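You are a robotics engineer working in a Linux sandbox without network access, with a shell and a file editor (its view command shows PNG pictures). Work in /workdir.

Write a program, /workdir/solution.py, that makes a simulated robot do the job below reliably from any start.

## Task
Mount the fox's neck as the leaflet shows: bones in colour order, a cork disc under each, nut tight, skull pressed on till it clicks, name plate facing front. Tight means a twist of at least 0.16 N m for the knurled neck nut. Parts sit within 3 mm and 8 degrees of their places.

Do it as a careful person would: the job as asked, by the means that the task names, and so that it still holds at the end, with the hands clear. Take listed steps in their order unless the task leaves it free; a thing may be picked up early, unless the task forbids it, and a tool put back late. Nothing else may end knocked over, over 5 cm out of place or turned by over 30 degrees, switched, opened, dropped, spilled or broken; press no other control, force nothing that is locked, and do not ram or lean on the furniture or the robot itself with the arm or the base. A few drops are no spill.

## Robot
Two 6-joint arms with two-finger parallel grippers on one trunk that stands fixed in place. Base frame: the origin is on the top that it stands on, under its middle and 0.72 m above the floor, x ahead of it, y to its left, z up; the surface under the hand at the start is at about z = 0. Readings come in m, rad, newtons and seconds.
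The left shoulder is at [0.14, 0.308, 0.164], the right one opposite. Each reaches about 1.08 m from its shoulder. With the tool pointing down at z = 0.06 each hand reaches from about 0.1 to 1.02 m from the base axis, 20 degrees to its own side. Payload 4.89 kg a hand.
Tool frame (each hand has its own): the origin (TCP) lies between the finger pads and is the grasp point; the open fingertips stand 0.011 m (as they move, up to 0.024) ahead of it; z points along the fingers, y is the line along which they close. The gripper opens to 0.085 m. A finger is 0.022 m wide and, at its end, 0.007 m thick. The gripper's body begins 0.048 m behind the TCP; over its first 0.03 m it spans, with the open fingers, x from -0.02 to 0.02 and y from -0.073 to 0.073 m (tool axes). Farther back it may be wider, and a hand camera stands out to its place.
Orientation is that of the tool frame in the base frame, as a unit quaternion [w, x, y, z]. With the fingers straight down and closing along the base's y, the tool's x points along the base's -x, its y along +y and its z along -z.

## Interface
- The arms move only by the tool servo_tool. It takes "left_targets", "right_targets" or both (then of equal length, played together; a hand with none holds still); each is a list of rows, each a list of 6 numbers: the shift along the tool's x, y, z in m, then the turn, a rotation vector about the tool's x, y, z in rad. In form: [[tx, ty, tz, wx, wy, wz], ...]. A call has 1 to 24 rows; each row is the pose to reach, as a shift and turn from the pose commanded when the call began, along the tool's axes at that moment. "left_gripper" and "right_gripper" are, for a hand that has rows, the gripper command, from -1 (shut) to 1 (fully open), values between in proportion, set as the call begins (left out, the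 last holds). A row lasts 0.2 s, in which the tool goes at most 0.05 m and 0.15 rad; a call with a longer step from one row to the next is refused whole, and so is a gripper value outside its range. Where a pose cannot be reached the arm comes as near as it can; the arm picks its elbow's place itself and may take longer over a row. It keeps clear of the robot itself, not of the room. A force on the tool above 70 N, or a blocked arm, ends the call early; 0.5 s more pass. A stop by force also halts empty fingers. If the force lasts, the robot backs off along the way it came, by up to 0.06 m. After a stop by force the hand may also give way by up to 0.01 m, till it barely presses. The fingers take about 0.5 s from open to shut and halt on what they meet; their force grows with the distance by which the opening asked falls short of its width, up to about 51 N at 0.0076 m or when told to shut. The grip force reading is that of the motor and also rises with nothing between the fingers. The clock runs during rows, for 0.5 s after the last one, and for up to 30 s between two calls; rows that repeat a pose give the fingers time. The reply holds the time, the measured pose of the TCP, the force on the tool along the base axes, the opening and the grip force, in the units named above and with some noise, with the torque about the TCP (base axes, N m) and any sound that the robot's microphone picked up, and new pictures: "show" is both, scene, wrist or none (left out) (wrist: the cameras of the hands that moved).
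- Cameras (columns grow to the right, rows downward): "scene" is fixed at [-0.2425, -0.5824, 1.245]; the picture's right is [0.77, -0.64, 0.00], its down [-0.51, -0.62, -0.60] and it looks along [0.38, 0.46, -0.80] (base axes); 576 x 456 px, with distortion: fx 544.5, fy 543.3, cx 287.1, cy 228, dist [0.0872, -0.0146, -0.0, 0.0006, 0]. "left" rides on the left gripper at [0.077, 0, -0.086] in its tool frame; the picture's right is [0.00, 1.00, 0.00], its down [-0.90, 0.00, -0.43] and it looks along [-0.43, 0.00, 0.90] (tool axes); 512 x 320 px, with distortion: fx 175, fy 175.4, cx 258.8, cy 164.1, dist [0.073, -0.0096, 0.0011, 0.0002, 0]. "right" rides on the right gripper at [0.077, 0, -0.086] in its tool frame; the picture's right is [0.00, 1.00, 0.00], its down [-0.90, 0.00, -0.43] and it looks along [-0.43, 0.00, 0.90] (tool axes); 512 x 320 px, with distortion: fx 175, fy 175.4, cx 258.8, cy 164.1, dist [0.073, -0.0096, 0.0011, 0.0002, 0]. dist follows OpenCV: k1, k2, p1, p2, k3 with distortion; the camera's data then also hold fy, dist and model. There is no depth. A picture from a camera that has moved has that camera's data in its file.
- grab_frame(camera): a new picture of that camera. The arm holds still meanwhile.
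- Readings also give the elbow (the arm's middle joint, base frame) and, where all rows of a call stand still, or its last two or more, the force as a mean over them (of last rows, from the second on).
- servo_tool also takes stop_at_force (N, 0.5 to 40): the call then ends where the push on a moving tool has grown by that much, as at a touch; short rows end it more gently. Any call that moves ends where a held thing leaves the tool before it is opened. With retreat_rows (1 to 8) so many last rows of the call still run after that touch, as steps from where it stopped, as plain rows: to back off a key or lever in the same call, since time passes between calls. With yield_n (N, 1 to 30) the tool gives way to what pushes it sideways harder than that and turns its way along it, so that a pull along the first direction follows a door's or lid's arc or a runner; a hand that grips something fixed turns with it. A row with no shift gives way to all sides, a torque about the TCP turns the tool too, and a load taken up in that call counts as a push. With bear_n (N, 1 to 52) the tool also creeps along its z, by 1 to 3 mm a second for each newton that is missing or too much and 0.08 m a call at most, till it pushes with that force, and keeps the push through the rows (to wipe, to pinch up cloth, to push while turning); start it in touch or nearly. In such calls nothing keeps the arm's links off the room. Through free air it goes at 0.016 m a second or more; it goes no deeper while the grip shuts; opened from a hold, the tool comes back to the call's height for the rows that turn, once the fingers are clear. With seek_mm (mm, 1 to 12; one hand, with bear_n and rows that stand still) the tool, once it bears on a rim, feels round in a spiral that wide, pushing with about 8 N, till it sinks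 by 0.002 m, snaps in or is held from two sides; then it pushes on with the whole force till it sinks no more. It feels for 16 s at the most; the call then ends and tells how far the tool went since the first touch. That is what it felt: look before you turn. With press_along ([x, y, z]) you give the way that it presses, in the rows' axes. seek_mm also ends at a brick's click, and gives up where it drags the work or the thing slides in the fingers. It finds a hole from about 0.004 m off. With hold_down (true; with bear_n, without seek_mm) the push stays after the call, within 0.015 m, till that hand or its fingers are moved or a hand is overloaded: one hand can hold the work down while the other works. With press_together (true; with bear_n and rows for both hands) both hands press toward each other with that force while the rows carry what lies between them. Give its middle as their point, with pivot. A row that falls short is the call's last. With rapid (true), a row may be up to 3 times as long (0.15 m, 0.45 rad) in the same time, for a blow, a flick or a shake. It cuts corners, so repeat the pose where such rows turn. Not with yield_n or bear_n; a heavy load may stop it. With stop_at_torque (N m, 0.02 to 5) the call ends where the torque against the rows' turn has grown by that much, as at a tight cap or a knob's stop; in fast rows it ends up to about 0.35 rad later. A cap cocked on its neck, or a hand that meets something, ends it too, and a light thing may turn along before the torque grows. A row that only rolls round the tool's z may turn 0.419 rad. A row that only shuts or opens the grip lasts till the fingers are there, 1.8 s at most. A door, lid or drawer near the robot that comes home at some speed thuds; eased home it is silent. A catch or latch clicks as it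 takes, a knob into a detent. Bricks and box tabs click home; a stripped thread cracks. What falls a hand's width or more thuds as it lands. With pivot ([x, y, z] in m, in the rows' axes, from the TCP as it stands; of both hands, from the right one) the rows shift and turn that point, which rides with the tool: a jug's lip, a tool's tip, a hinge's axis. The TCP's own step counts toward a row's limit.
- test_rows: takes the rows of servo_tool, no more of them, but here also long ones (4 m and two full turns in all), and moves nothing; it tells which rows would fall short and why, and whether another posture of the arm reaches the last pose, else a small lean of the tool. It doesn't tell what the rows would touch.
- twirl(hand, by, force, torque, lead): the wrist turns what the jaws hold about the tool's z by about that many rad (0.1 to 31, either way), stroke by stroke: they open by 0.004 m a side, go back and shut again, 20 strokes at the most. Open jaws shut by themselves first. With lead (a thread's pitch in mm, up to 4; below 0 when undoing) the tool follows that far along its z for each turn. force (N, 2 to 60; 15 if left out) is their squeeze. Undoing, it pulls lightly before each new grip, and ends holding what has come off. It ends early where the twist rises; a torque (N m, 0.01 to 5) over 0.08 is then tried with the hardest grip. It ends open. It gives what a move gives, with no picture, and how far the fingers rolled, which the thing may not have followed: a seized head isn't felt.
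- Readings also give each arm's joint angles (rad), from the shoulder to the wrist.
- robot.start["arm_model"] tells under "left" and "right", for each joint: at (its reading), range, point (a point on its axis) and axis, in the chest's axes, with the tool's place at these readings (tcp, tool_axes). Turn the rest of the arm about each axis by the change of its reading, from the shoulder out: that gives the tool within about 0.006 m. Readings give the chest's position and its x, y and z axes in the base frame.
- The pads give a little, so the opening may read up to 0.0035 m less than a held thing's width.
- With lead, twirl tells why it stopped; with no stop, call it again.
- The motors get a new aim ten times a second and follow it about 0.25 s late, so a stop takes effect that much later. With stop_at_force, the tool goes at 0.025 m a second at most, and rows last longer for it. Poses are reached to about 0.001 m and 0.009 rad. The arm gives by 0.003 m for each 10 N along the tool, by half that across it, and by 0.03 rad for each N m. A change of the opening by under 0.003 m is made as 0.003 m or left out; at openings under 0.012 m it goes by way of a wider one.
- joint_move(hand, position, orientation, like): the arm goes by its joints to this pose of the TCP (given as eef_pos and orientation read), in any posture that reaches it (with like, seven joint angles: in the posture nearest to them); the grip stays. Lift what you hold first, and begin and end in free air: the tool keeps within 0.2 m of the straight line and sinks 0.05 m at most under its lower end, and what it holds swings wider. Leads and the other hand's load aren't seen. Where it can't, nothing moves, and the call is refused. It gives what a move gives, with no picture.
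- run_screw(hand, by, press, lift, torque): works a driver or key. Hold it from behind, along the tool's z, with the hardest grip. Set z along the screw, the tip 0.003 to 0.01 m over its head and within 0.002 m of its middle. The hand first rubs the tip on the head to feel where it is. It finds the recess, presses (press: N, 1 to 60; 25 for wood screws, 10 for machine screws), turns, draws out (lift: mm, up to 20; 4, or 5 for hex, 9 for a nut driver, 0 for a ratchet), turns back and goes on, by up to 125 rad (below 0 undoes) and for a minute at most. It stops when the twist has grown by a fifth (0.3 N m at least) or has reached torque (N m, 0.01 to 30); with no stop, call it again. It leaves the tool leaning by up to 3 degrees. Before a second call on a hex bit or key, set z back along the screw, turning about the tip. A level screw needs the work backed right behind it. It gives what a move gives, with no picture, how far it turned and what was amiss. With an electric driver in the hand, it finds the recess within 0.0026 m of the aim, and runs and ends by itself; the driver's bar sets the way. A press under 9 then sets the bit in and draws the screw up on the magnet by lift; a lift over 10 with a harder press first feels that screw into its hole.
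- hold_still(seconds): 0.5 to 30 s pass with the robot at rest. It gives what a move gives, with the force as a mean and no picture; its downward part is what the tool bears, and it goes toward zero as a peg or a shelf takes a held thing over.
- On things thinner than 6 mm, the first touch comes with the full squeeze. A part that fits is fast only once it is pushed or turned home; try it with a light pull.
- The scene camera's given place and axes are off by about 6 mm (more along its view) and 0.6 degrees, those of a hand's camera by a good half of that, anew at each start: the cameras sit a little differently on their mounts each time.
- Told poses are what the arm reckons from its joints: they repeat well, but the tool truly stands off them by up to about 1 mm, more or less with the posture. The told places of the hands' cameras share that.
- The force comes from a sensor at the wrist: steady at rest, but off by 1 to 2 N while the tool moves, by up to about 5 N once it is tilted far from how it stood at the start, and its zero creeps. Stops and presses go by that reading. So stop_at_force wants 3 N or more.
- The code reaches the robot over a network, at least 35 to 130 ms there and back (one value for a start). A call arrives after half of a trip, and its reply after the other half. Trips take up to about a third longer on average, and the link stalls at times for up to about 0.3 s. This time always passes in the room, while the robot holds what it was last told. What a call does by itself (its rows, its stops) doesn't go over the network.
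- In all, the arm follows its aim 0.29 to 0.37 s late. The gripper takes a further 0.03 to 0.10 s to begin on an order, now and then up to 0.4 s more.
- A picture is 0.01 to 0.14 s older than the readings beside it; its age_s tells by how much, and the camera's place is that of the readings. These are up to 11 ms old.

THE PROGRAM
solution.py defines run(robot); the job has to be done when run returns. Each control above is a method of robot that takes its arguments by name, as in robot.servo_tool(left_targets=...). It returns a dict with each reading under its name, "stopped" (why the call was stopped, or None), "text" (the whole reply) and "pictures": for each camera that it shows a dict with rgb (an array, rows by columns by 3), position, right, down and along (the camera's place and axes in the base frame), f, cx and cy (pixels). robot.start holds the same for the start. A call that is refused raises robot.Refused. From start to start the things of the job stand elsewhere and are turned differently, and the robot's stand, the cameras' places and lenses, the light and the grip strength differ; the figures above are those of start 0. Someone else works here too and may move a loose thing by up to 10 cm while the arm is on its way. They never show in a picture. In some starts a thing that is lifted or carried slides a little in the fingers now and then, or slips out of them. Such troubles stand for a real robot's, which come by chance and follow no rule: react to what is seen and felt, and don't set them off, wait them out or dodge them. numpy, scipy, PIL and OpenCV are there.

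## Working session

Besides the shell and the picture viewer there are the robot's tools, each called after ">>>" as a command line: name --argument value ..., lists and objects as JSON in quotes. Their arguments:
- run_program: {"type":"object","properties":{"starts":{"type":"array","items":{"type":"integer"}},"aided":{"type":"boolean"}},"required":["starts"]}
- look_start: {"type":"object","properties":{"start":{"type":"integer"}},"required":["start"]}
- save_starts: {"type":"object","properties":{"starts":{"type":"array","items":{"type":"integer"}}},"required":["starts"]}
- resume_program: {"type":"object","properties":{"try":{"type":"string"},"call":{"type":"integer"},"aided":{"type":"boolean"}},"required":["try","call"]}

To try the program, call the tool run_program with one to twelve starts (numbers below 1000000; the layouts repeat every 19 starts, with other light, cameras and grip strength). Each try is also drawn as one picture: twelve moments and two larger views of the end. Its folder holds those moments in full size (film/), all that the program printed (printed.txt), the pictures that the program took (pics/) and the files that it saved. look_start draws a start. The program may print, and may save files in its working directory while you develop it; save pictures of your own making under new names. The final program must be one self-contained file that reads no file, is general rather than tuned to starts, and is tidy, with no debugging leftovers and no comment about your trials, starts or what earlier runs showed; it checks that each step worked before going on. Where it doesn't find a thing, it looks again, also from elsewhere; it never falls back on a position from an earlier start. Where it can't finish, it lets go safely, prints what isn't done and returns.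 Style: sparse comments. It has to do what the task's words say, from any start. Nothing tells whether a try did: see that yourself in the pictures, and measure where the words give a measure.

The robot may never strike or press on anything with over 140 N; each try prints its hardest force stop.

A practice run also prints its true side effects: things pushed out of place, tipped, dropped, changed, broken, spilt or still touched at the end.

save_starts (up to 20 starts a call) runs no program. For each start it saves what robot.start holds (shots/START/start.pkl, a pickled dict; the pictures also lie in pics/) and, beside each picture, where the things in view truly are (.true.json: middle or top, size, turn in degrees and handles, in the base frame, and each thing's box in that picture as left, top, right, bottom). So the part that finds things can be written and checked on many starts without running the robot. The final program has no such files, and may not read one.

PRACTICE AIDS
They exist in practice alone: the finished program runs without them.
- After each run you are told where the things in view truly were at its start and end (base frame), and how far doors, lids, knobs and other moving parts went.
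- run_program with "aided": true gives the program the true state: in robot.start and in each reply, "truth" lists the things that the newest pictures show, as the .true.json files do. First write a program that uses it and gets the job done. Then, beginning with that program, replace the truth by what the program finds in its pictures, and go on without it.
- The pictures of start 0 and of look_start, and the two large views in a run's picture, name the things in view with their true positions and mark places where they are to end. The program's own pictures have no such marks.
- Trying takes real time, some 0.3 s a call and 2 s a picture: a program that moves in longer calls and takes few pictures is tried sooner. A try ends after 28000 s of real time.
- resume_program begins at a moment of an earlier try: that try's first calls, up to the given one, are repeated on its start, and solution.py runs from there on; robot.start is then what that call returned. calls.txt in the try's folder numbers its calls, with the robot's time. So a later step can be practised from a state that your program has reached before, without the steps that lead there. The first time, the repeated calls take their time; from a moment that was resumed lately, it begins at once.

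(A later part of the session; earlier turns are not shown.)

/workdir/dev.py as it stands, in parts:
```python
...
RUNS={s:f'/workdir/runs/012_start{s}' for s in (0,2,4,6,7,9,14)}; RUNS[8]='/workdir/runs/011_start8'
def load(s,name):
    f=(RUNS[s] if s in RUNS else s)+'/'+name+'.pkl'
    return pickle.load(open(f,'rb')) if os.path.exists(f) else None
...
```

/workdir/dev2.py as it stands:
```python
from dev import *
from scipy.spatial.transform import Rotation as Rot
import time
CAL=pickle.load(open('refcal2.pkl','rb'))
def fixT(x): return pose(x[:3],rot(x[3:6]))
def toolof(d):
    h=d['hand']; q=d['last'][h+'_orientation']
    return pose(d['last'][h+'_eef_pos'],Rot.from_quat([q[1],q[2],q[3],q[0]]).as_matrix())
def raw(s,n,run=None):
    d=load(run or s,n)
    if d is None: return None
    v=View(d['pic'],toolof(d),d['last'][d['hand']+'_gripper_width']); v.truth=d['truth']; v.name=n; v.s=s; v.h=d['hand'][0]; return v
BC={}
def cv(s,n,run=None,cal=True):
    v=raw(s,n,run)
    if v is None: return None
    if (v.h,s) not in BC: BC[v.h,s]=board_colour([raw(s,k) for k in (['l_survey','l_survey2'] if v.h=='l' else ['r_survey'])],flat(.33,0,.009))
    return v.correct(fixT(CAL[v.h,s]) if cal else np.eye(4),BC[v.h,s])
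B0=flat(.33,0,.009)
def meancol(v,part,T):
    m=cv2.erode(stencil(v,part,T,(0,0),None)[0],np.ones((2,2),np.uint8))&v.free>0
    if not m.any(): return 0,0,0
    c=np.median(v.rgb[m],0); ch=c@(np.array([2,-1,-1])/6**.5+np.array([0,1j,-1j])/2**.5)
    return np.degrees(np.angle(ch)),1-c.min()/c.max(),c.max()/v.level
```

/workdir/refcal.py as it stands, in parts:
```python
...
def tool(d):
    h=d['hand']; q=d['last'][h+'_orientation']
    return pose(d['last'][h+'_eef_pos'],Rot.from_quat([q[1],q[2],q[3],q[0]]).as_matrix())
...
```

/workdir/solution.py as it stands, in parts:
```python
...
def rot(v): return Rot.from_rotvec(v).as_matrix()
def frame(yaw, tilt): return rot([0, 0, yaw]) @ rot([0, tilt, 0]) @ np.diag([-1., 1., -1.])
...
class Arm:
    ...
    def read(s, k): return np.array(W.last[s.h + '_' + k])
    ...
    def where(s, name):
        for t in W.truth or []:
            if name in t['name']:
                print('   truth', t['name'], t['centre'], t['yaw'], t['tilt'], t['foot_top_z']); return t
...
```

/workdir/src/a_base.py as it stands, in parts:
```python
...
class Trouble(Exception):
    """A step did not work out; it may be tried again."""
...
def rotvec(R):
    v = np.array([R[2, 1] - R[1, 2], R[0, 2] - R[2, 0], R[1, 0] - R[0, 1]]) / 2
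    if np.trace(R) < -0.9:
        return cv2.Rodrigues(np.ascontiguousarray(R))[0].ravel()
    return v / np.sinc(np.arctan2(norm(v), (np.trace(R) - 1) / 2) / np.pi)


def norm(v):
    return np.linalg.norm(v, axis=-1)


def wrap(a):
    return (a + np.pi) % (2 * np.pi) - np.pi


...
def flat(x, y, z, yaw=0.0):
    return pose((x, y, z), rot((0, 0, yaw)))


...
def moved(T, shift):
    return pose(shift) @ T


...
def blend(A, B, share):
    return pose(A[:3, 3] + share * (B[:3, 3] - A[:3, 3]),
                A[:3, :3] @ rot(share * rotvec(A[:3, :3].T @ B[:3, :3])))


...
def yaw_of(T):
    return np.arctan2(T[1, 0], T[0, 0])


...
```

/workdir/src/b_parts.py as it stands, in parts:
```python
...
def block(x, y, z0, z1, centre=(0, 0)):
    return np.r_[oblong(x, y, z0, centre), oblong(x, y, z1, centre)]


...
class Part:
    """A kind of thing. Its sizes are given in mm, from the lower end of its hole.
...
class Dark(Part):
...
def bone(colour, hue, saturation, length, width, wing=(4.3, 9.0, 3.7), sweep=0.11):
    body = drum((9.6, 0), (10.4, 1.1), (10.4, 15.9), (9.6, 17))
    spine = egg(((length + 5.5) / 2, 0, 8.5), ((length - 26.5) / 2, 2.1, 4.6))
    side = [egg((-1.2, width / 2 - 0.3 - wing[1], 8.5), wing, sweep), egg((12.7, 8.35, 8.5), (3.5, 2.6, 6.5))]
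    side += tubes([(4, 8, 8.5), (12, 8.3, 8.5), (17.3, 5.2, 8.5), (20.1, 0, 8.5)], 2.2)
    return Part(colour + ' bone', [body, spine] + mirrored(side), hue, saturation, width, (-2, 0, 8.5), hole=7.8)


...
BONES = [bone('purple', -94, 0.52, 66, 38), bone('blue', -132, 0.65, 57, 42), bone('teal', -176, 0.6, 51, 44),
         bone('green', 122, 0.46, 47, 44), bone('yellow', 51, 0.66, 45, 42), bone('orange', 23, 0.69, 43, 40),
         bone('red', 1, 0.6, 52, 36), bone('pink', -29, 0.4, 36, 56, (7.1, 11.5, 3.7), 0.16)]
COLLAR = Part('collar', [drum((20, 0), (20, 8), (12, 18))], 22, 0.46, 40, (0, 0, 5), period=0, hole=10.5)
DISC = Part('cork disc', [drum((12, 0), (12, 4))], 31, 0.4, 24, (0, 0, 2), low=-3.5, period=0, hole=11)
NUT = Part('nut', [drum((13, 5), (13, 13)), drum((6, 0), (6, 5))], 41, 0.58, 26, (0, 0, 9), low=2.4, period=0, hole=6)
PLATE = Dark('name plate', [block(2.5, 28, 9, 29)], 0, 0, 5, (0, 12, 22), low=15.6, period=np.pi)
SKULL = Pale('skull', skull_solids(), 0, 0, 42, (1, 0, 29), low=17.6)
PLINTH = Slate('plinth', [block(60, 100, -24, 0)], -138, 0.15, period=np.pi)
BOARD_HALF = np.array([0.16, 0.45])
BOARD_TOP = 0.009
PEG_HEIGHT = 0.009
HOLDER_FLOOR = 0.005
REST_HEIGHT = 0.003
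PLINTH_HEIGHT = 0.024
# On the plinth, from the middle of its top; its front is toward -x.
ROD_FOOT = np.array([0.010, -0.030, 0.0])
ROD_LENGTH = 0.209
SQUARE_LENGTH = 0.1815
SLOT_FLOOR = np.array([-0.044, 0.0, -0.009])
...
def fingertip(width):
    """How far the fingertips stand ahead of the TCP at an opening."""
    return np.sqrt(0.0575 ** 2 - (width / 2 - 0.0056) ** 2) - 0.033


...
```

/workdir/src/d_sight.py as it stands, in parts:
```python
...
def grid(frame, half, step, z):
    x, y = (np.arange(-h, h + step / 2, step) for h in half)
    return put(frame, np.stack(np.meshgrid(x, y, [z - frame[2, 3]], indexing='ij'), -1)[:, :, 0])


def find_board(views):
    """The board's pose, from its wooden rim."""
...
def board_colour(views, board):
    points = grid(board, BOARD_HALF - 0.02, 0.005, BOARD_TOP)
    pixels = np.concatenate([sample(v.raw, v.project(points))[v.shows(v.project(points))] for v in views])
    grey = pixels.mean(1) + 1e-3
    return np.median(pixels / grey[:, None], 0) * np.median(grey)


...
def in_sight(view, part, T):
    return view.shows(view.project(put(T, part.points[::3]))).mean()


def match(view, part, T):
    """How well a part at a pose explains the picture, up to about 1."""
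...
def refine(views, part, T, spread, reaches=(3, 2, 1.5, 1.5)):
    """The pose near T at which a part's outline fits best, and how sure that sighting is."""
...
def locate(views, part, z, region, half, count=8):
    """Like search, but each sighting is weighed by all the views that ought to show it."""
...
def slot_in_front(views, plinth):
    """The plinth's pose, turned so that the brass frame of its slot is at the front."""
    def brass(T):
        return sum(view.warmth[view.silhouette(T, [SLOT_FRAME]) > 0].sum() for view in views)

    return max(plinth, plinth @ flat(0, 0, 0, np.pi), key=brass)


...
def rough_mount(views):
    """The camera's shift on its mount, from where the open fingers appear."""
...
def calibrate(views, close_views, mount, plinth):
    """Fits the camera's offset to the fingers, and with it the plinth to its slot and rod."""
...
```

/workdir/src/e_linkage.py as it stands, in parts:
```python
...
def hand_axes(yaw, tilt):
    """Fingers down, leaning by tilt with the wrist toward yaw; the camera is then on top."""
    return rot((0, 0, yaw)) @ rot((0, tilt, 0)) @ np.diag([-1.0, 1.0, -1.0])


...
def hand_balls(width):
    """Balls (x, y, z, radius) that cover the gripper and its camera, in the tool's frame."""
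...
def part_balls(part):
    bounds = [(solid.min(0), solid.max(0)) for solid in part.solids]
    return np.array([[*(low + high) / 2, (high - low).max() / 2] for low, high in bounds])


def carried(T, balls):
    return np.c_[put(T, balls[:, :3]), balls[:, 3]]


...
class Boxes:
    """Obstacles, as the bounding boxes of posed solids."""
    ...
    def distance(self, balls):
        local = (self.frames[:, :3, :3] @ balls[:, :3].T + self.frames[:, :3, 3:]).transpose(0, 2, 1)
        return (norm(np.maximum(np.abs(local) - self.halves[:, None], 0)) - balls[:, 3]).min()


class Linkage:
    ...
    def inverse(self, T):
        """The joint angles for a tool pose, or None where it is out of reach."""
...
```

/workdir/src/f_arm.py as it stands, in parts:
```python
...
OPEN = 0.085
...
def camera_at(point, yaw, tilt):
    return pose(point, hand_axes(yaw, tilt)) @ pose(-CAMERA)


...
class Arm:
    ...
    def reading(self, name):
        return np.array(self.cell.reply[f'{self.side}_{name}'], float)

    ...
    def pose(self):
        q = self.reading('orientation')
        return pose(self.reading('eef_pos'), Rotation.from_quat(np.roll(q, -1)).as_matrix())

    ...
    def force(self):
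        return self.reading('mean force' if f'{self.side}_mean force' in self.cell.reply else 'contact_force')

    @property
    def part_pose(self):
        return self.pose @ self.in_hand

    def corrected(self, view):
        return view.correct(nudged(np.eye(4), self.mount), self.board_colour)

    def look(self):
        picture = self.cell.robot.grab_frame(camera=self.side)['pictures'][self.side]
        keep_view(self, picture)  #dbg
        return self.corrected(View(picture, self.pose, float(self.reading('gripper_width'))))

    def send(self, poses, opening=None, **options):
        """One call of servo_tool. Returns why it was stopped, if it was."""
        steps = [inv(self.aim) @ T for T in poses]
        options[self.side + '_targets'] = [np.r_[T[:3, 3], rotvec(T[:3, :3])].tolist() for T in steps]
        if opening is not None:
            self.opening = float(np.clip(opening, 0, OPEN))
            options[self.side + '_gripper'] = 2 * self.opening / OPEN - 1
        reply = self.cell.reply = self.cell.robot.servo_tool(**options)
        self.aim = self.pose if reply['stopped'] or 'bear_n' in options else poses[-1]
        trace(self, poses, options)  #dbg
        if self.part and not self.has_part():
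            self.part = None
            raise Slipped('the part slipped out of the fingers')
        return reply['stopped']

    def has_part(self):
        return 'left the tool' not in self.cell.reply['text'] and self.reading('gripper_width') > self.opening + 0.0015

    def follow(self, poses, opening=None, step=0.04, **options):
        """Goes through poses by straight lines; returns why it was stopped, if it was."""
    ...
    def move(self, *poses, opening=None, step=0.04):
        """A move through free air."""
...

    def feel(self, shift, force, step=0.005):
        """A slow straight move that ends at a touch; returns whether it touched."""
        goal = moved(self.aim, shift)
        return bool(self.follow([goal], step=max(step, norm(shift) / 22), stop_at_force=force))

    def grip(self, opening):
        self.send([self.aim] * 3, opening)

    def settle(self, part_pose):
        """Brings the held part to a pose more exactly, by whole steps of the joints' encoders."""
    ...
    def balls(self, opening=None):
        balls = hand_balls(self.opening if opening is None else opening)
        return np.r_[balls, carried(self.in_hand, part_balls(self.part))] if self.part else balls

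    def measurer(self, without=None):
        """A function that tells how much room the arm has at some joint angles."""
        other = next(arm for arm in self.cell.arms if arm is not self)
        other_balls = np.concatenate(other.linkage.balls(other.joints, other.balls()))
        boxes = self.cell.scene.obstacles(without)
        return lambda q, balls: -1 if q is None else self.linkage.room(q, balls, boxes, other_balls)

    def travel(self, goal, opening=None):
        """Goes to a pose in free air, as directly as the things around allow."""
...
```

View /workdir/v/a.png

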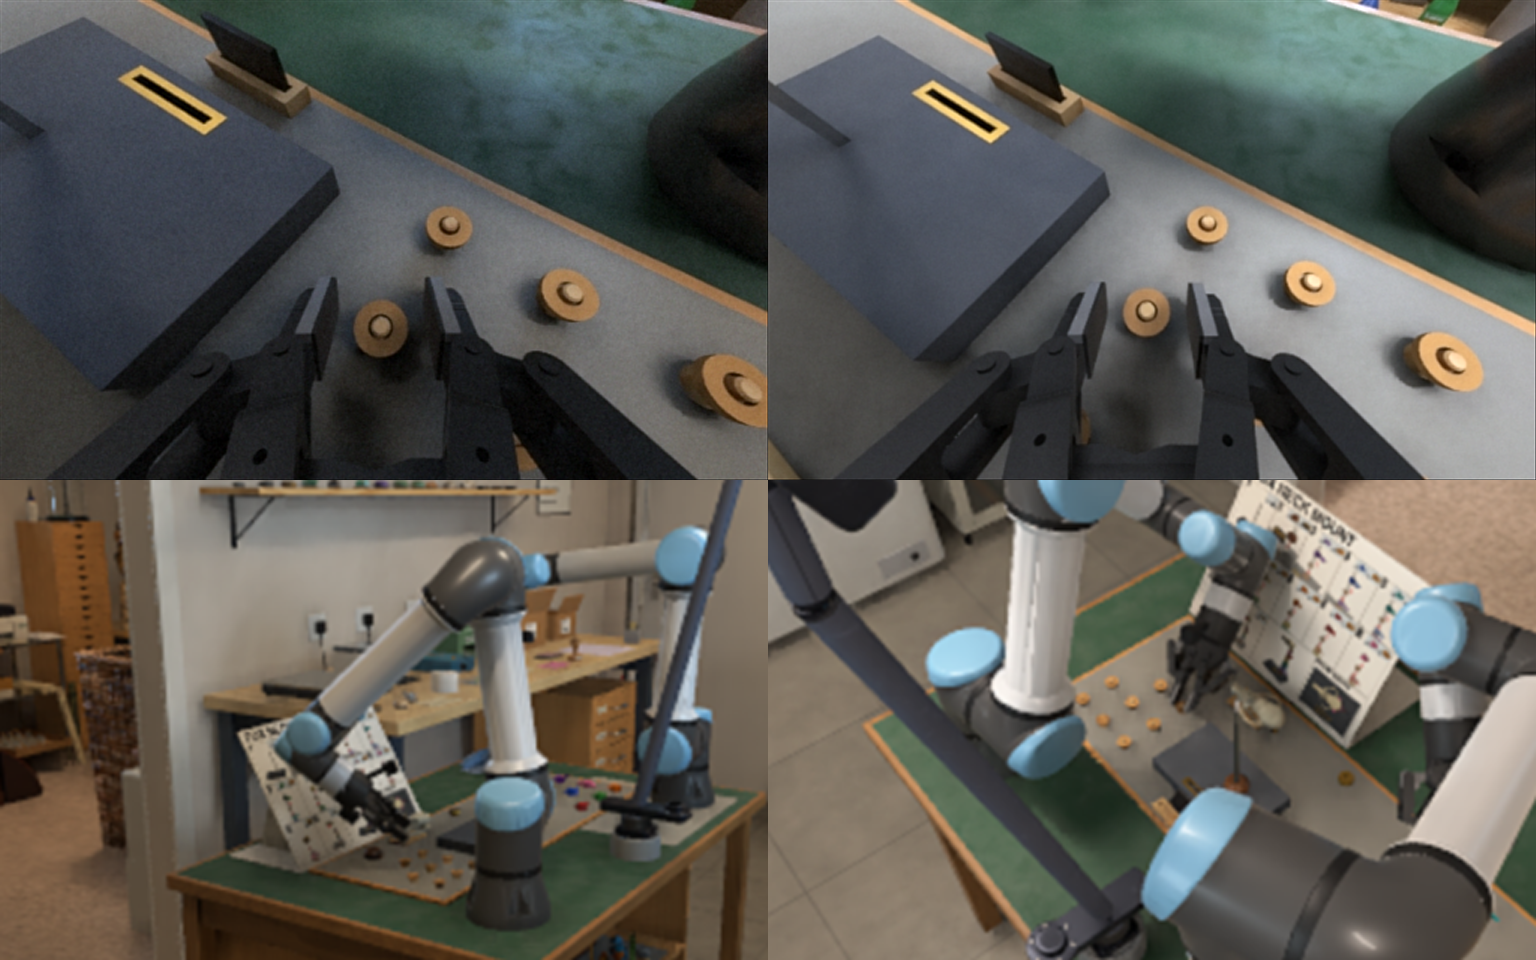

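```bash
cd /workdir && python3 - <<'E'
s=open('src/b_parts.py').read()
s=s.replace("""PLATE = Dark('name plate', [block(2.5, 28, 9, 29)], 0, 0, 5, (0, 12, 22), low=15.6, period=np.pi)
""","""PLATE = Dark('name plate', [block(28, 2.5, 9, 29)], 0, 0, 5, (12, 0, 22), low=15.6, period=np.pi)
WHOLE_PLATE = Dark('name plate', [block(28, 2.5, 0, 29)], 0, 0, 5, (12, 0, 22), period=np.pi)
HOLDER = Part('holder', [block(35, 10, -5, 9)], 31, 0.4)
""")
s=s.replace("""PEG_HEIGHT = 0.009
HOLDER_FLOOR = 0.005
REST_HEIGHT = 0.003
PLINTH_HEIGHT = 0.024
""","""PLINTH_HEIGHT = 0.024
# What a thing waits on: how high it holds the thing above the board, and its shape.
STANDS = {DISC: (0.009, [block(0.009, 0.009, -0.009, 0), block(0.004, 0.004, 0, 0.012)]),
          PLATE: (0.005, HOLDER.solids), SKULL: (0.003, [block(0.042, 0.02, -0.003, 0.012, (0.06, 0))])}
""")
open('src/b_parts.py','w').write(s)
s=open('src/f_arm.py').read()
s=s.replace("""        self.aim = self.pose if reply['stopped'] or 'bear_n' in options else poses[-1]
""","""        if "on the row's line" in reply['text']:
            way = poses[-1][:3, 3] - self.aim[:3, 3]
            self.aim = blend(self.aim, poses[-1], (self.pose - self.aim)[:3, 3] @ way / max(way @ way, 1e-9))
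        else:
            self.aim = self.pose if reply['stopped'] or 'bear_n' in options else poses[-1]
""")
s=s.replace("""        return self.reading('mean force' if f'{self.side}_mean force' in self.cell.reply else 'contact_force')
""","""        return self.reading('contact_force')
""")
s=s.replace('''    def feel(self, shift, force, step=0.005):
        """A slow straight move that ends at a touch; returns whether it touched."""
        goal = moved(self.aim, shift)
        return bool(self.follow([goal], step=max(step, norm(shift) / 22), stop_at_force=force))
''','''    def feel(self, shift, force, step=0.005):
        """A slow straight move that ends at a touch; returns whether it touched."""
        return bool(self.follow([moved(self.aim, shift)], step=max(step, norm(shift) / 22), stop_at_force=force))

    def seek(self, force, radius):
        """Bears down with the held part and feels round for the place where it sinks."""
        self.send([self.aim] * 3, bear_n=force, seek_mm=radius / MM)
''')
open('src/f_arm.py','w').write(s)
E
cat > src/g_scene.py <<'E'


# What is where.

SURE = 0.55
TRUNK = block(0.1, 0.07, 0, 1.2, (-0.01, 0))
UNSEEN_THINGS = block(0.3, 0.6, 0, 0.24, (0.45, 0))
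# The leaflet leans back from the board's far edge.
LEAFLET = pose((BOARD_HALF[0] + 0.01, 0, -BOARD_TOP), rot((0, 0.62, 0))), block(0.05, 0.6, 0, 0.335, (0.05, 0))
STEPS = [COLLAR, PLATE] + [part for neck_bone in BONES for part in (DISC, neck_bone)] + [NUT, SKULL]


class Thing:
    def __init__(self, part, T):
        self.part, self.T = part, T


class Scene:
    def __init__(self):
        self.board = self.plinth = None
        self.loose, self.stands, self.mounted = [], [], []

    def seat(self, part):
        """Where the next part belongs, in the plinth's frame."""
        if part is PLATE:
            return flat(*SLOT_FLOOR, np.pi / 2)
        if part is SKULL:
            return flat(*ROD_FOOT[:2], ROD_LENGTH - 0.01, np.pi / 2)
        return flat(*ROD_FOOT[:2], sum(t.part.height for t in self.mounted if t.part is not PLATE), -np.pi / 2)

    def shapes(self, without=None):
        """The things that stand on the board and the plinth."""
        shapes = [(t.T, t.part.solids) for t in self.loose if t is not without]
        shapes += [(t.T, STANDS[t.part][1]) for t in self.stands]
        shapes += [(self.plinth @ t.T, t.part.solids) for t in self.mounted]
        return shapes + [(self.plinth, [block(0.0035, 0.0035, 0, ROD_LENGTH, ROD_FOOT[:2])])]

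    def obstacles(self, without=None):
        if self.plinth is None:
            return Boxes([(np.eye(4), [TRUNK, UNSEEN_THINGS])])
        return Boxes(self.shapes(without) + [(np.eye(4), [TRUNK]), (self.plinth, PLINTH.solids),
                                             (self.board @ LEAFLET[0], [LEAFLET[1]])])

    def stand_under(self, part, T):
        reach = 0.04 if part is SKULL else 0.008
        return next((t for t in self.stands if t.part is part and norm(t.T[:2, 3] - T[:2, 3]) < reach), None)

    def level(self, part, T):
        """The height of whatever would carry a part at this place."""
        if self.stand_under(part, T):
            return BOARD_TOP + STANDS[part][0]
        if (np.abs(put(inv(self.plinth), T[:3, 3])[:2]) < PLINTH.solids[0][0, :2]).all():
            return BOARD_TOP + PLINTH_HEIGHT
        return BOARD_TOP if (np.abs(put(inv(self.board), T[:3, 3])[:2]) < BOARD_HALF).all() else 0.0

    def missing(self, part):
        return STEPS.count(part) - sum(t.part is part for t in self.loose + self.mounted)

    def add(self, part, T):
        """Notes a sighting, unless another thing is known to be there."""
        others = [shape for shape in self.shapes() if part not in STANDS or shape[1] is not STANDS[part][1]]
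        if not self.missing(part) or Boxes(others).distance(np.array([[*put(T, part.grip * UP), 0]])) < 0.003:
            return None
        if part is PLATE and T[:3, 0] @ self.plinth[:3, 1] < 0:
            T = T @ flat(0, 0, 0, np.pi)
        self.loose.append(Thing(part, T))
        return self.loose[-1]

    def find_stands(self, views):
        """Finds the things that wait on stands, and so the stands."""
        for part in (SKULL, PLATE, DISC):
            if any(t.part is part for t in self.stands):
                continue
            found = locate(views, part, BOARD_TOP + STANDS[part][0], self.board, BOARD_HALF, 30 if part is DISC else 16)
            if part is PLATE:
                found = sorted(((score + max(match(view, HOLDER, T) for view in views) - 0.15, T)
                                for score, T in found), key=lambda f: -f[0])
            note('stand', part.name, [round(float(f[0]), 2) for f in found[:10]])  #dbg
            for score, T in found:
                thing = self.add(part, T) if score > SURE else None
                if thing:
                    self.stands.append(Thing(part, thing.T))

    def update(self, views, reach=np.inf, skip=None):
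        """Checks the loose things within reach of the cameras, and looks for those that are missing."""
        for thing in list(self.loose):
            near = [v for v in views if norm(v.T[:2, 3] - thing.T[:2, 3]) < reach]
            fits = [refine([v], thing.part, thing.T, [0.003, 0.003, 0, 0, 0, 0.1 * bool(thing.part.period)], (5, 3, 2, 1.5))
                    for v in near if in_sight(v, thing.part, thing.T) > 0.85]
            if fits:
                T, score = max(fits, key=lambda f: f[1])
                if score > SURE - 0.05:
                    thing.T = T
                elif thing.part is not PLATE:
                    note('gone', thing.part.name, thing.T[:3, 3] * 1e3, '%.2f' % score)  #dbg
                    self.loose.remove(thing)
        for part in dict.fromkeys(STEPS):
            levels = [BOARD_TOP + PLINTH_HEIGHT] + [t.T[2, 3] for t in self.stands if t.part is part][:1] + [BOARD_TOP, 0]
            for z in levels[1:2] if part is PLATE else levels:
                if not self.missing(part) or part is skip:
                    break
                for score, T in locate(views, part, z, self.board, BOARD_HALF + 0.1, 30 if part.period == 0 else 6):
                    if score > SURE + 0.05 and abs(self.level(part, T) - z) < MM and self.add(part, T):
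                        note('found', part.name, T[:3, 3] * 1e3, '%.0f %.2f' % (np.degrees(yaw_of(T)), score))  #dbg
E
cat > src/h_job.py <<'E'


# The job.

TILT = 0.87  # The lean at which the hand and its camera pass beside the rod.
HOVER = 0.06
# Camera places (x, y, z, tilt) from which an arm looks the table over; y is toward its own side.
LOOKOUTS = [(0.39, 0.25, 0.39, 0.3), (0.39, 0.08, 0.44, 0.3), (0.24, 0.12, 0.42, 0.15), (0.47, 0.36, 0.42, 0.5)]


def grasp_on(part, turn, tilt, lowest=-np.inf):
    """The tool's pose in a part's frame. With no turn, the wrist is toward the part's -x."""
    R = hand_axes(np.pi + turn, tilt)
    finger_end = np.array([-0.011 if tilt else 0, 0, fingertip(part.width)])
    return pose(np.r_[part.grip[:2], max(part.low, lowest)] - R @ finger_end, R)


def opening_for(part):
    return part.width + (0.014 if part.width > 0.02 and part is not SKULL else 0.026)


class Job:
    def __init__(self, robot):
        self.robot, self.reply = robot, robot.start
        self.scene = Scene()
        self.arms = self.left, self.right = Arm(self, 'left'), Arm(self, 'right')

    def rod_yaw(self, arm):
        """The hand's yaw for work at the rod, in the plinth's frame."""
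        return 1.0 if arm is self.left else np.pi / 2

    def park(self, arm):
        x, y, yaw = (0.33, 0.55, 0.6) if arm is self.left else (0.33, -0.3, 1.2)
        goal = pose((x, y, 0.3), hand_axes(yaw, TILT))
        if gap(arm.pose, goal)[0] > 0.02:
            arm.travel(goal)

    def survey(self, arm, lookouts):
        views = []
        for x, y, z, tilt in lookouts:
            arm.travel(camera_at((x, y if arm is self.left else -y, z), 0, tilt), OPEN)
            views.append(arm.look())
        return views

    def prepare(self):
        """Finds the board, the plinth and the parts, and calibrates both cameras."""
        for arm in self.arms:
            arm.move(moved(arm.aim, UP * max(0.33 - arm.aim[2, 3], 0)), opening=OPEN)
        views = {self.left: [], self.right: []}
        for lookouts in (LOOKOUTS[1::-1], LOOKOUTS[2:]):
            views[self.right] += self.survey(self.right, lookouts)
            views[self.left] += self.survey(self.left, lookouts)
            if self.find_furniture(views):
                break
            self.park(self.left)
        else:
            raise Trouble('the board and the plinth were not found')
        every = views[self.left] + views[self.right]
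        self.scene.find_stands(every)
        self.scene.update(every)
        for arm in (self.right, self.left):
            self.park(self.left if arm is self.right else self.right)
            self.sight_rod(arm, views[arm])

    def find_furniture(self, views):
        every = views[self.left] + views[self.right]
        board = self.scene.board = find_board(every)
        if board is None:
            return False
        for arm in self.arms:
            arm.board_colour = board_colour(views[arm], board)
            arm.mount = calibrate(views[arm], [], rough_mount(views[arm]), None)[0]
            for view in views[arm]:
                arm.corrected(view)
        found = locate(every, PLINTH, BOARD_TOP + PLINTH_HEIGHT, board, BOARD_HALF, 3)
        note('board', board[:3, 3] * 1e3, 'plinth', [(round(float(s), 2), T[:2, 3] * 1e3) for s, T in found])  #dbg
        if found and found[0][0] > SURE - 0.1:
            self.scene.plinth = slot_in_front(every, found[0][1])
        return self.scene.plinth is not None

    def sight_rod(self, arm, far_views):
        """Measures the rod from close by, in the posture in which the arm works at it."""
        rod = self.scene.plinth @ flat(*ROD_FOOT, self.rod_yaw(arm))
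        views = []
        for place in [(0.085, 0.06, 0.277), (0.085, -0.06, 0.277), (0.06, 0, 0.31)]:
            arm.travel(rod @ camera_at(place, 0, TILT), OPEN)
            views.append(arm.look())
        arm.mount, arm.plinth, share = calibrate(far_views, views, arm.mount, self.scene.plinth)
        note('calibrated', arm.side, arm.mount * 1e3, put(arm.plinth, ROD_FOOT) * 1e3, '%.2f' % share)  #dbg
        if share < 0.4:
            raise Trouble('the rod could not be measured')
        self.scene.plinth = arm.plinth

    def whereabouts(self, part):
        """A loose part of this kind; if none is known, it is looked for from several places."""
        for lookouts in (None, LOOKOUTS[:2], LOOKOUTS[2:]):
            for arm in self.arms[::-1] if part in BONES + [NUT] else self.arms:
                if lookouts:
                    self.park(self.left if arm is self.right else self.right)
                    views = self.survey(arm, lookouts)
                    self.scene.find_stands(views)
                    self.scene.update(views)
                things = [t for t in self.scene.loose if t.part is part]
                if things:
                    return max(things, key=lambda t: t.T[2, 3] * 100 + t.T[0, 3] + 0.3 * t.T[1, 3])
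        raise Trouble(f'the {part.name} was not found')

    def grasp_pose(self, thing, turn, tilt):
        on_stand = self.scene.stand_under(thing.part, thing.T)
        return thing.T @ grasp_on(thing.part, turn, tilt, -np.inf if on_stand else 0.6 * MM)

    def choose_grasp(self, arm, thing, turns, tilts):
        """The first of the roomiest grasps, as turn and tilt, or None if there is none."""
        room, best = arm.measurer(thing), (0.0015, None)
        narrow, wide = hand_balls(opening_for(thing.part)), hand_balls(OPEN)
        for tilt, turn in itertools.product(tilts, turns):
            grasp = self.grasp_pose(thing, turn, tilt)
            least = min(room(arm.linkage.inverse(moved(grasp, UP * rise)), balls) - need for rise, balls, need
                        in [(0, narrow, 0), (0.015, narrow, 0), (0.035, narrow, 0), (HOVER, wide, 0.01)])
            if min(least, 0.007) > best[0] + 0.001:
                best = min(least, 0.007), (turn, tilt)
        return best[1]

    def turns_for(self, arm, thing, either_way=False):
        if thing.part.period:
            return [0, np.pi] if either_way else [0]
        liked = 0.6 if arm is self.left else 0.0
        return [liked + np.radians(d) - np.pi - yaw_of(thing.T) for d in sorted(range(-165, 181, 15), key=abs)]

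    def take(self, arm, thing, turn, tilt):
        """Looks at a thing from above and picks it up; returns False if it is not as was thought."""
        part, expected = thing.part, thing.T
        self.park(self.left if arm is self.right else self.right)
        hover = moved(self.grasp_pose(thing, turn, tilt), UP * HOVER)
        arm.travel(hover, OPEN)
        view = arm.look()
        self.scene.update([view], 0.15)
        if thing not in self.scene.loose or gap(thing.T, expected)[0] > 0.012:
            return False
        if part in (SKULL, PLATE):
            self.second_look(arm, thing, view)
        note('take', part.name, thing.T[:3, 3] * 1e3, np.degrees(rotvec(thing.T[:3, :3])), 'turn %.2f tilt %.2f' % (turn, tilt))  #dbg
        if self.choose_grasp(arm, thing, [turn], [tilt]) is None:
            return False
        grasp = self.grasp_pose(thing, turn, tilt)
        arm.move(moved(grasp, UP * 0.05), moved(grasp, UP * 0.035), opening=opening_for(part))
        arm.feel(-UP * 0.027, 4)
        arm.feel(UP * (grasp[2, 3] - arm.aim[2, 3]), 4, 0.002)
        if arm.pose[2, 3] > grasp[2, 3] + 0.003:
            self.withdraw(arm)
            raise Trouble(f'the fingers met something on the way to the {part.name}')
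        arm.grip(part.width - (0.006 if tilt else 0.01))
        if not arm.has_part() or abs(arm.reading('gripper_width') - part.width + MM) > 0.004:
            arm.grip(opening_for(part))
            self.withdraw(arm)
            raise Trouble(f'the {part.name} did not sit in the fingers as it should')
        self.scene.loose.remove(thing)
        arm.part, arm.in_hand = part, inv(arm.pose) @ thing.T
        arm.in_hand[1, 3] -= put(arm.in_hand, part.grip)[1]
        if not part.period:
            arm.in_hand = arm.in_hand @ flat(0, 0, 0, turn)
        arm.move(moved(arm.aim, UP * 0.015), moved(arm.aim, UP * HOVER), step=0.01)
        return True

    def second_look(self, arm, thing, view):
        """Measures a tall thing from two sides."""
        room, views = arm.measurer(), [view]
        places = [moved(arm.aim, arm.aim[:3, 1] * side + UP * 0.01) for side in (0.05, -0.05, 0.03, -0.03)]
        for place in places:
            if room(arm.linkage.inverse(place), arm.balls()) > 0.01:
                arm.travel(place)
                views.append(arm.look())
                break
        spread = [0.003, 0.003, 0.002, 0.1, 0.1, 0.1] if thing.part is SKULL else [0.003, 0.003, 0, 0, 0, 0.03]
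        thing.T, score = refine(views, thing.part, thing.T, spread, (6, 4, 3, 2, 1.5))
        note('second look %.2f' % score)  #dbg

    def withdraw(self, arm):
        """Backs the open fingers away from what is between them."""
        arm.move(arm.aim @ pose((0, 0, -0.02)), arm.aim @ pose((0, 0, -0.06)), step=0.02)

    def pick(self, arm, part, tilt):
        """Gets a part into the hand, held as it must be for mounting."""
        for _ in range(6):
            thing = self.whereabouts(part)
            self.park(self.left if arm is self.right else self.right)
            grasp = self.choose_grasp(arm, thing, self.turns_for(arm, thing), [tilt])
            if grasp is None:
                self.lay_ready(thing, arm, tilt)
            elif self.take(arm, thing, *grasp):
                return
        raise Trouble(f'the {part.name} could not be picked up')

    def lay_ready(self, thing, user, user_tilt):
        """Moves a thing to a free place where the arm that mounts it can take hold of it."""
        for arm in self.arms if thing.T[1, 3] > 0 else self.arms[::-1]:
            grasp = self.choose_grasp(arm, thing, self.turns_for(arm, thing, True), [0, 0.45, TILT])
            if grasp:
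                if self.take(arm, thing, *grasp):
                    self.put_down(arm, user, user_tilt)
                return
        raise Trouble(f'the {thing.part.name} lies where no hand gets at it')

    def put_down(self, arm, user, user_tilt):
        """Lays the held part on a free place of the board, turned as it will be mounted."""
        part, room = arm.part, arm.measurer()
        places = grid(self.scene.board, BOARD_HALF - 0.05, 0.02, BOARD_TOP).reshape(-1, 3)
        boxes, wanted = self.scene.obstacles(), yaw_of(self.scene.plinth @ self.scene.seat(part))
        for place in sorted(places, key=lambda p: norm(p - arm.part_pose[:3, 3])):
            thing = Thing(part, flat(*place, wanted if part.period else yaw_of(arm.part_pose)))
            goal = thing.T @ inv(arm.in_hand)
            if (boxes.distance(carried(thing.T, part_balls(part))) > 0.025
                    and min(room(arm.linkage.inverse(moved(goal, UP * rise)), hand_balls(opening_for(part)))
                            for rise in (0.003, HOVER)) > 0.006
                    and self.choose_grasp(user, thing, self.turns_for(user, thing), [user_tilt])):
                break
        else:
            raise Trouble(f'there is no free place for the {part.name}')
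        note('put down', part.name, place * 1e3)  #dbg
        arm.travel(moved(goal, UP * HOVER))
        arm.move(moved(goal, UP * 0.03))
        if not arm.feel(-UP * 0.022, 4):
            arm.feel(-UP * 0.014, 3.5, 0.0015)
        self.scene.loose.append(Thing(part, flat(*arm.part_pose[:2, 3], BOARD_TOP, yaw_of(arm.part_pose))))
        self.release(arm)

    def release(self, arm):
        part, arm.part = arm.part, None
        arm.grip(opening_for(part))
        self.withdraw(arm)

    def present(self, arm, target, rise):
        """Carries the held part over a pose on the plinth, and checks its hold and the plinth there."""
        arm.travel(moved(arm.plinth @ target, UP * rise) @ inv(arm.in_hand))
        view = arm.look()
        shape = WHOLE_PLATE if arm.part is PLATE else arm.part
        spread = [0.003, 0.0007, 0.002, 0.02, 0.05, 0.04 * bool(shape.period)]
        T, score = refine([view], shape, arm.part_pose, spread, (6, 4, 2.5, 1.5, 1.5))
        D = inv(arm.part_pose) @ T  #dbg
        note('in hand', shape.name, (put(D, shape.grip) - shape.grip) * 1e3, np.degrees(rotvec(D[:3, :3])), '%.2f' % score)  #dbg
        if score < 0.45:
            raise Trouble(f'the {shape.name} has shifted in the fingers')
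        arm.in_hand = inv(arm.pose) @ T
        return view

    def find_hole(self, arm, target):
        """Lowers the held part until the rod's tip is in its hole; returns its pose there."""
        probes = [(0, 0)] + [r * np.array([np.cos(a), np.sin(a)]) for r, count in ((0.0015, 6), (0.003, 12))
                             for a in np.arange(count) * 2 * np.pi / count]
        for offset in probes:
            over = moved(target, [*offset, 0.004])
            arm.move(moved(arm.aim, UP * max(over[2, 3] - arm.part_pose[2, 3], 0)), over @ inv(arm.in_hand), step=0.01)
            arm.settle(over)
            unloaded = arm.force
            if not arm.feel(-UP * 0.012, 3.5, 0.0012) or arm.part_pose[2, 3] < target[2, 3] - 0.004:
                return unloaded
        raise Trouble(f'the {arm.part.name} did not go onto the rod')

    def slide_down(self, arm, height, unloaded):
        """Guides the held part down the rod to a height, giving way to the rod's side push."""
        stalls = 0
        while arm.part_pose[2, 3] > height + 0.0012:
            left = arm.part_pose[2, 3] - height
            on_taper = arm.part_pose[2, 3] > arm.plinth[2, 3] + SQUARE_LENGTH - 0.006
            way, step = (min(left - 0.006, 0.03 if on_taper else 0.06), 0.002 if on_taper else 0.005)
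            if way < 0.004:
                way, step = left, 0.0015
            if arm.feel(-UP * way, 4.5 + 1.5 * stalls, step):
                if arm.part_pose[2, 3] < height + 0.004:
                    return
                stalls += 1
                if stalls > 8:
                    raise Trouble(f'the {arm.part.name} sticks on the rod')
            push = (arm.force - unloaded) * [1, 1, 0]
            if norm(push) > 1.2:
                arm.aim, before = moved(arm.aim, push / norm(push) * min(0.0002 * norm(push), 0.001)), arm.aim
                goal, arm.aim = arm.aim, before
                arm.follow([goal])

    def thread(self, arm, part):
        """Mounts the collar, a disc or a bone."""
        self.pick(arm, part, TILT)
        seat = self.scene.seat(part)
        tip = flat(*ROD_FOOT[:2], ROD_LENGTH, self.rod_yaw(arm) - np.pi)
        self.present(arm, tip, 0.03)
        unloaded = self.find_hole(arm, arm.plinth @ tip)
        self.slide_down(arm, (arm.plinth @ seat)[2, 3] + (0.0045 if part is DISC else -0.0005), unloaded)
        note('seated', part.name, (arm.part_pose - arm.plinth @ seat)[:3, 3] * 1e3)  #dbg
        self.scene.mounted.append(Thing(part, seat))
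        self.release(arm)

    def set_plate(self, arm):
        self.pick(arm, PLATE, 0)
        seat = self.scene.seat(PLATE)
        self.present(arm, seat, 0.03)
        over = moved(arm.plinth @ seat, UP * 0.013)
        arm.move(over @ inv(arm.in_hand), step=0.01)
        arm.settle(over)
        for radius in (0.002, 0.004, None):
            arm.feel(UP * (over[2, 3] - 0.016 - arm.part_pose[2, 3]), 4, 0.0015)
            if arm.part_pose[2, 3] < over[2, 3] - 0.0105:
                break
            if radius is None:
                raise Trouble('the name plate did not go into its slot')
            arm.seek(8, radius)
        note('seated plate', (arm.part_pose - arm.plinth @ seat)[:3, 3] * 1e3)  #dbg
        self.scene.mounted.append(Thing(PLATE, seat))
        self.release(arm)

    def screw_nut(self, arm):
        self.pick(arm, NUT, 0)
        seat, tip = self.scene.seat(NUT), flat(*ROD_FOOT[:2], ROD_LENGTH, np.pi)
        self.present(arm, tip, 0.03)
        over = moved(arm.plinth @ tip, UP * 0.004)
        arm.move(over @ inv(arm.in_hand), step=0.01)
        arm.settle(over)
        for radius in (0.002, 0.004, None):
            arm.feel(-UP * 0.025, 4, 0.0015)
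            if arm.part_pose[2, 3] < over[2, 3] - 0.012:
                break
            if radius is None:
                raise Trouble('the nut did not go onto the rod')
            arm.seek(8, radius)
        arm.part = None
        for _ in range(5):
            self.reply = self.robot.twirl(hand=arm.side, by=4 * np.pi, force=15, torque=0.22, lead=1.0)
            arm.aim = arm.pose
            note('twirl', arm.part_pose[:3, 3] * 1e3, self.reply['text'].split('\n')[-5:])  #dbg
            if self.reply['stopped']:
                break
        self.scene.mounted.append(Thing(NUT, seat))
        arm.grip(opening_for(NUT))
        self.withdraw(arm)

    def press_skull(self, arm):
        self.pick(arm, SKULL, 0)
        seat, tip = self.scene.seat(SKULL), flat(*ROD_FOOT[:2], ROD_LENGTH, np.pi / 2)
        self.present(arm, tip, 0.035)
        over = moved(arm.plinth @ tip, UP * 0.006)
        arm.move(over @ inv(arm.in_hand), step=0.01)
        arm.settle(over)
        for radius in (0.003, 0.005, None):
            arm.feel(-UP * 0.02, 4, 0.0015)
            if arm.part_pose[2, 3] < over[2, 3] - 0.011:
                break
            if radius is None:
                raise Trouble('the skull did not go onto the rod')
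            arm.seek(8, radius)
        for _ in range(8):
            arm.follow([moved(arm.aim, -UP * 0.003)])
            if 'snap' in self.reply['text'] or arm.force[2] > 50:
                break
        self.scene.mounted.append(Thing(SKULL, seat))
        self.release(arm)

    def mount(self, part):
        if part is PLATE:
            self.set_plate(self.left)
        elif part is NUT:
            self.screw_nut(self.right)
        elif part is SKULL:
            self.press_skull(self.left)
        else:
            self.thread(self.right if part in BONES else self.left, part)

    def recover(self):
        for arm in self.arms:
            if arm.part:
                arm.move(moved(arm.aim, UP * 0.03))
                self.put_down(arm, arm, TILT if arm.part in BONES + [COLLAR, DISC] else 0)

    def run(self):
        self.prepare()
        for number, part in enumerate(STEPS):
            for attempt in range(4):
                try:
                    note('STEP', number, part.name)  #dbg
                    self.mount(part)
                    break
                except Trouble as trouble:
                    print(f'{part.name}: {trouble}')
                    note('TROUBLE', trouble)  #dbg
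                    self.recover()
            else:
                print('Not done:', ', '.join(p.name for p in STEPS[number:]))
                break
        for arm in self.arms:
            self.park(arm)


def run(robot):
    Job(robot).run()
E
cat > build.sh <<'E'
#!/bin/bash
cd /workdir
if [ "$1" = final ]; then cat src/*.py | grep -v '#dbg' > solution.py; else cat src/*.py > solution.py; fi
python3 -c "import ast;ast.parse(open('solution.py').read())" && wc -l solution.py
E
chmod +x build.sh; ./build.sh
cat > t.py <<'E'
from dev2 import *
import types
note=lambda *a:print('  ',*a)
import dev; dev.note=note
for s in RUNS:
    st=pickle.load(open(f'shots/{s}/start.pkl','rb')); J=Job(types.SimpleNamespace(start=st))
    V={J.left:[raw(s,n) for n in ['l_survey','l_survey2']],J.right:[raw(s,n) for n in ['r_survey']]}
    J.find_furniture(V); ev=V[J.left]+V[J.right]
    if s not in (0,7): dev.note=lambda *a:print('  ',*a) if a[0]=='stand' and 'plate' in a[1] else 0
    J.scene.find_stands(ev); J.scene.update(ev); dev.note=note
    print(s,'missing',[p.name for p in set(STEPS) if J.scene.missing(p)])
    for arm,(x,y,yaw) in ((J.left,(0.33,0.55,0.6)),(J.right,(0.33,-0.3,1.2))):
        q=np.zeros(7); q[arm.linkage.real]=arm.linkage.inverse(pose((x,y,.3),hand_axes(yaw,TILT))); st[arm.side+'_joint angles']=q
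    out=[]
    for t in J.scene.loose:
        arm=J.right if t.part in BONES+[NUT] else J.left
        g=J.choose_grasp(arm,t,J.turns_for(arm,t),[TILT if t.part in BONES+[DISC,COLLAR] else 0])
        out.append('%s:%s'%(t.part.name[:5],'%.1f'%wrap(yaw_of(t.T)+np.pi+g[0]) if g else 'NO(%d)'%np.degrees(yaw_of(t.T))))
    print('  ',*out)
    pl=[t for t in J.scene.loose if t.part is PLATE][0]
    for names in (['l_plate1'],['l_plate1','l_plate0'],['l_plate2']):
        T,sc=refine([J.left.corrected(raw(s,n)) for n in names],PLATE,pl.T,[0.003,0.003,0,0,0,0.03],(6,4,3,2,1.5)); print('    plate',T[:2,3]*1e3,'%.1f %.2f'%(np.degrees(yaw_of(T)),sc),end='')
    for n in ('l_slot0','l_plate_over'):
        v=J.left.corrected(raw(s,n)); T0=v.tool@inv(raw(s,'l_plate_grip').tool)@flat(.192,.11,.014,np.pi/2)
        T,sc=refine([v],WHOLE_PLATE,T0,[0.003,0.0007,0.002,0.02,0.05,0.04],(6,4,2.5,1.5,1.5)); D=inv(T0)@T; print('  hand',D[:3,3]*1e3,np.degrees(rotvec(D[:3,:3])),'%.2f'%sc,end='')
    print()
E
time python3 t.py
```

```text
1398 solution.py
   board [334.  -2.   9.] plinth [(0.76, array([288.8 , 111.45])), (0.0, array([ 413.84, -312.35]))]
   stand skull [0.81, 0.34, 0.33, 0.33, 0.33, 0.31, 0.3, 0.29, 0.28, 0.27]
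   stand name plate [0.9, 0.36, 0.3, 0.24, 0.12, -0.07, -0.15, -0.15, -0.15, -0.15]
   stand cork disc [0.95, 0.95, 0.94, 0.94, 0.94, 0.94, 0.92, 0.88, 0.45, 0.43]
   found collar [364.1  396.14   9.  ] 0 0.88
   found purple bone [ 363.21 -380.08    9.  ] -89 0.77
   found blue bone [ 287.27 -289.8     9.  ] -89 0.87
   found teal bone [ 441.54 -291.1     9.  ] -92 0.84
   found green bone [ 212.42 -290.41    9.  ] -90 0.88
   found yellow bone [ 364.48 -289.24    9.  ] -89 0.87
   found orange bone [ 212.88 -378.84    9.  ] -92 0.93
   found red bone [ 213.06 -189.17    9.  ] -92 0.86
   found pink bone [ 295.56 -399.6     9.  ] -5 0.91
   found nut [449.82 -10.04   9.  ] 0 0.75
0 missing []
   skull:-1.6 name :-1.6 cork :0.6 cork :0.6 cork :0.6 cork :0.6 cork :0.6 cork :0.6 cork :0.6 cork :0.6 colla:0.6 purpl:1.6 blue :1.6 teal :1.5 green:1.6 yello:1.6 orang:1.5 red b:1.5 pink :NO(-4) nut:0.0
    plate [192.95 112.26] 89.9 0.54    plate [192.81 111.24] 89.6 0.53    plate [192.08 112.62] 89.8 0.61  hand [-0.6   0.2  -0.67] [ 0.1  -0.81 -0.26] 0.46  hand [ 3.51 -0.09 -0.96] [ 0.01 -0.83 -0.76] 0.61
   board [330.  -2.   9.] plinth [(0.81, array([289.35, 108.32])), (0.23, array([ 248.71, -255.58]))]
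   stand name plate [1.03, 0.34, 0.33, 0.28, 0.28, 0.23, 0.12, 0.05, 0.03, -0.15]
2 missing []
   skull:-1.6 name :-1.6 cork :0.6 cork :0.6 cork :0.6 cork :0.6 cork :0.6 cork :0.6 cork :0.6 cork :0.6 colla:0.9 purpl:1.4 blue :1.6 teal :1.6 green:1.6 yello:1.6 orang:1.6 red b:1.5 pink :1.6 nut:0.0
    plate [190.56 112.44] 90.2 0.48    plate [190.55 111.  ] 90.2 0.43    plate [191.3  112.32] 91.3 0.60  hand [-0.4  -0.07 -0.74] [-0.08 -0.9  -0.25] 0.82  hand [ 3.15  0.17 -0.67] [ 0.14 -0.67 -0.17] 0.74
   board [330.  -2.   9.] plinth [(0.77, array([289.39, 108.36]))]
   stand name plate [1.05, 0.42, 0.38, 0.33, 0.31, 0.31, 0.28, 0.14, 0.13, 0.13]
4 missing []
   skull:-1.6 name :-1.6 cork :0.6 cork :0.6 cork :0.6 cork :0.6 cork :0.6 cork :0.6 cork :0.6 cork :0.6 colla:0.6 purpl:NO(11) blue :1.6 teal :1.6 green:1.6 yello:NO(13) orang:1.6 red b:1.5 pink :1.6 nut:0.0
    plate [190.61 112.51] 90.4 0.57    plate [190.69 111.32] 90.3 0.60    plate [190.83 112.48] 90.5 0.54  hand [-0.56  0.07 -0.6 ] [-0.01 -0.61  0.53] 0.80  hand [ 0.22  0.13 -0.06] [ 0.22 -0.11  0.36] 0.47
   board [326.   2.   9.] plinth [(0.74, array([287.97, 108.81])), (0.0, array([ 414.11, -314.66]))]
   stand name plate [1.04, 0.35, 0.35, 0.26, 0.15, -0.08, -0.15, -0.15, -0.15, -0.15]
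6 missing []
   skull:-1.6 name :-1.6 cork :0.6 cork :0.6 cork :0.6 cork :0.6 cork :0.6 cork :0.6 cork :0.6 cork :0.6 colla:-1.0 purpl:1.6 blue :1.5 teal :1.5 green:1.6 yello:NO(-87) orang:1.5 red b:1.5 pink :1.6 nut:0.0
    plate [190.58 112.39] 89.9 0.56    plate [190.72 110.72] 90.1 0.59    plate [190.3  112.97] 89.9 0.55  hand [-0.33  0.29 -0.9 ] [ 0.27 -0.94  1.38] 0.82  hand [ 2.75  0.26 -0.56] [ 0.33 -0.62  1.03] 0.63
   board [330.   2.   9.] plinth [(0.83, array([289.8 , 110.39]))]
   stand skull [0.86, 0.36, 0.34, 0.31, 0.29, 0.28, 0.26, 0.25, 0.24, 0.22]
   stand name plate [0.82, 0.5, 0.42, 0.35, 0.33, 0.24, 0.04, -0.02, -0.07, -0.09]
   stand cork disc [0.97, 0.96, 0.96, 0.96, 0.96, 0.94, 0.93, 0.93, 0.63, 0.39]
   found collar [392.36 328.03   9.  ] 0 0.94
   found purple bone [ 365.04 -378.44    9.  ] -90 0.78
   found blue bone [ 288.48 -289.51    9.  ] -93 0.82
   found teal bone [ 440.94 -290.23    9.  ] -90 0.82
   found green bone [ 213.26 -289.04    9.  ] -93 0.88
   found yellow bone [ 364.84 -289.81    9.  ] -87 0.85
   found orange bone [ 213.04 -376.53    9.  ] -91 0.93
   found red bone [ 213.86 -189.58    9.  ] -92 0.89
   found pink bone [ 288.77 -377.67    9.  ] -91 0.90
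   found nut [438.51   0.03   9.  ] 0 0.84
7 missing []
   skull:-1.7 name :-1.5 cork :0.3 cork :0.6 cork :0.6 cork :0.6 cork :0.6 cork :0.6 cork :0.6 cork :0.6 colla:0.6 purpl:1.6 blue :1.5 teal :1.6 green:1.5 yello:1.6 orang:1.5 red b:1.5 pink :1.6 nut:0.0
    plate [190.82 112.49] 90.0 0.50    plate [191.2  110.85] 91.6 0.55    plate [191.29 113.2 ] 91.4 0.70  hand [-0.49 -0.59 -0.49] [-0.29 -0.61 -0.43] 0.86  hand [ 3.62  0.1  -0.81] [ 0.22 -0.78  0.1 ] 0.57
   board [334.  -2.   9.] plinth [(0.71, array([290.48, 109.83])), (0.16, array([ 323.25, -216.54]))]
   stand name plate [1.11, 0.23, 0.23, 0.16, 0.16, 0.11, 0.09, -0.04, -0.05, -0.08]
9 missing []
   skull:-1.6 name :-1.6 cork :0.6 cork :0.6 cork :0.6 cork :0.6 cork :0.6 cork :0.3 cork :0.6 cork :0.6 colla:0.6 purpl:1.6 blue :1.6 teal :1.6 green:1.6 yello:1.6 orang:1.5 red b:1.5 pink :1.5 nut:0.0
    plate [190.98 111.71] 90.0 0.54    plate [190.98 110.53] 90.0 0.44    plate [190.73 112.31] 89.7 0.49  hand [-0.2  -0.31 -0.35] [-0.27 -0.5  -1.57] 0.74  hand [ 3.62 -0.29 -0.84] [-0.28 -0.81 -1.37] 0.86
   board [330.  -6.   9.] plinth [(0.73, array([290.62, 108.39])), (0.35, array([ 249.29, -257.84])), (0.33, array([ 416.17, -210.14])), (0.24, array([ 290.14, -116.46]))]
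   stand name plate [1.01, 0.44, 0.42, 0.38, 0.29, 0.28, 0.16, 0.07, -0.02, -0.1]
14 missing []
   skull:-1.6 name :-1.6 cork :0.6 cork :0.6 cork :0.6 cork :0.6 cork :0.6 cork :0.6 cork :0.6 cork :0.6 colla:0.6 purpl:1.5 blue :1.6 teal :-2.2 green:1.6 yello:-1.3 orang:1.5 red b:1.5 pink :1.6 nut:0.0
    plate [191.34 111.11] 89.7 0.47    plate [191.26 110.45] 89.4 0.45    plate [191.6  111.26] 89.5 0.52  hand [-0.26  0.03 -0.06] [ 0.03 -0.06  0.18] 0.60  hand [ 3.07  0.12 -0.71] [ 0.27 -0.71  0.14] 0.59
   board [330.  -2.   9.] plinth [(0.87, array([290.38, 108.78])), (0.18, array([ 211.29, -285.15]))]
   stand name plate [1.02, 0.51, 0.5, 0.46, 0.37, 0.35, 0.33, 0.26, 0.26, 0.18]
8 missing []
   skull:-1.6 name :-1.6 cork :0.6 cork :0.6 cork :0.6 cork :0.6 cork :0.6 cork :0.6 cork :0.6 cork :0.6 colla:0.9 purpl:1.6 blue :1.6 teal :1.5 green:1.5 yello:-0.8 orang:1.6 red b:1.5 pink :1.6 nut:0.0
    plate [191.32 112.64] 90.0 0.53    plate [191.36 111.23] 89.9 0.55    plate [191.27 113.04] 89.9 0.55  hand [-0.03  0.39 -0.77] [ 0.25 -0.82  0.12] 0.77  hand [ 4.05  0.19 -0.86] [ 0.23 -0.85  0.28] 0.52
real	3m54.244s
user	3m53.920s
sys	0m0.640s
```

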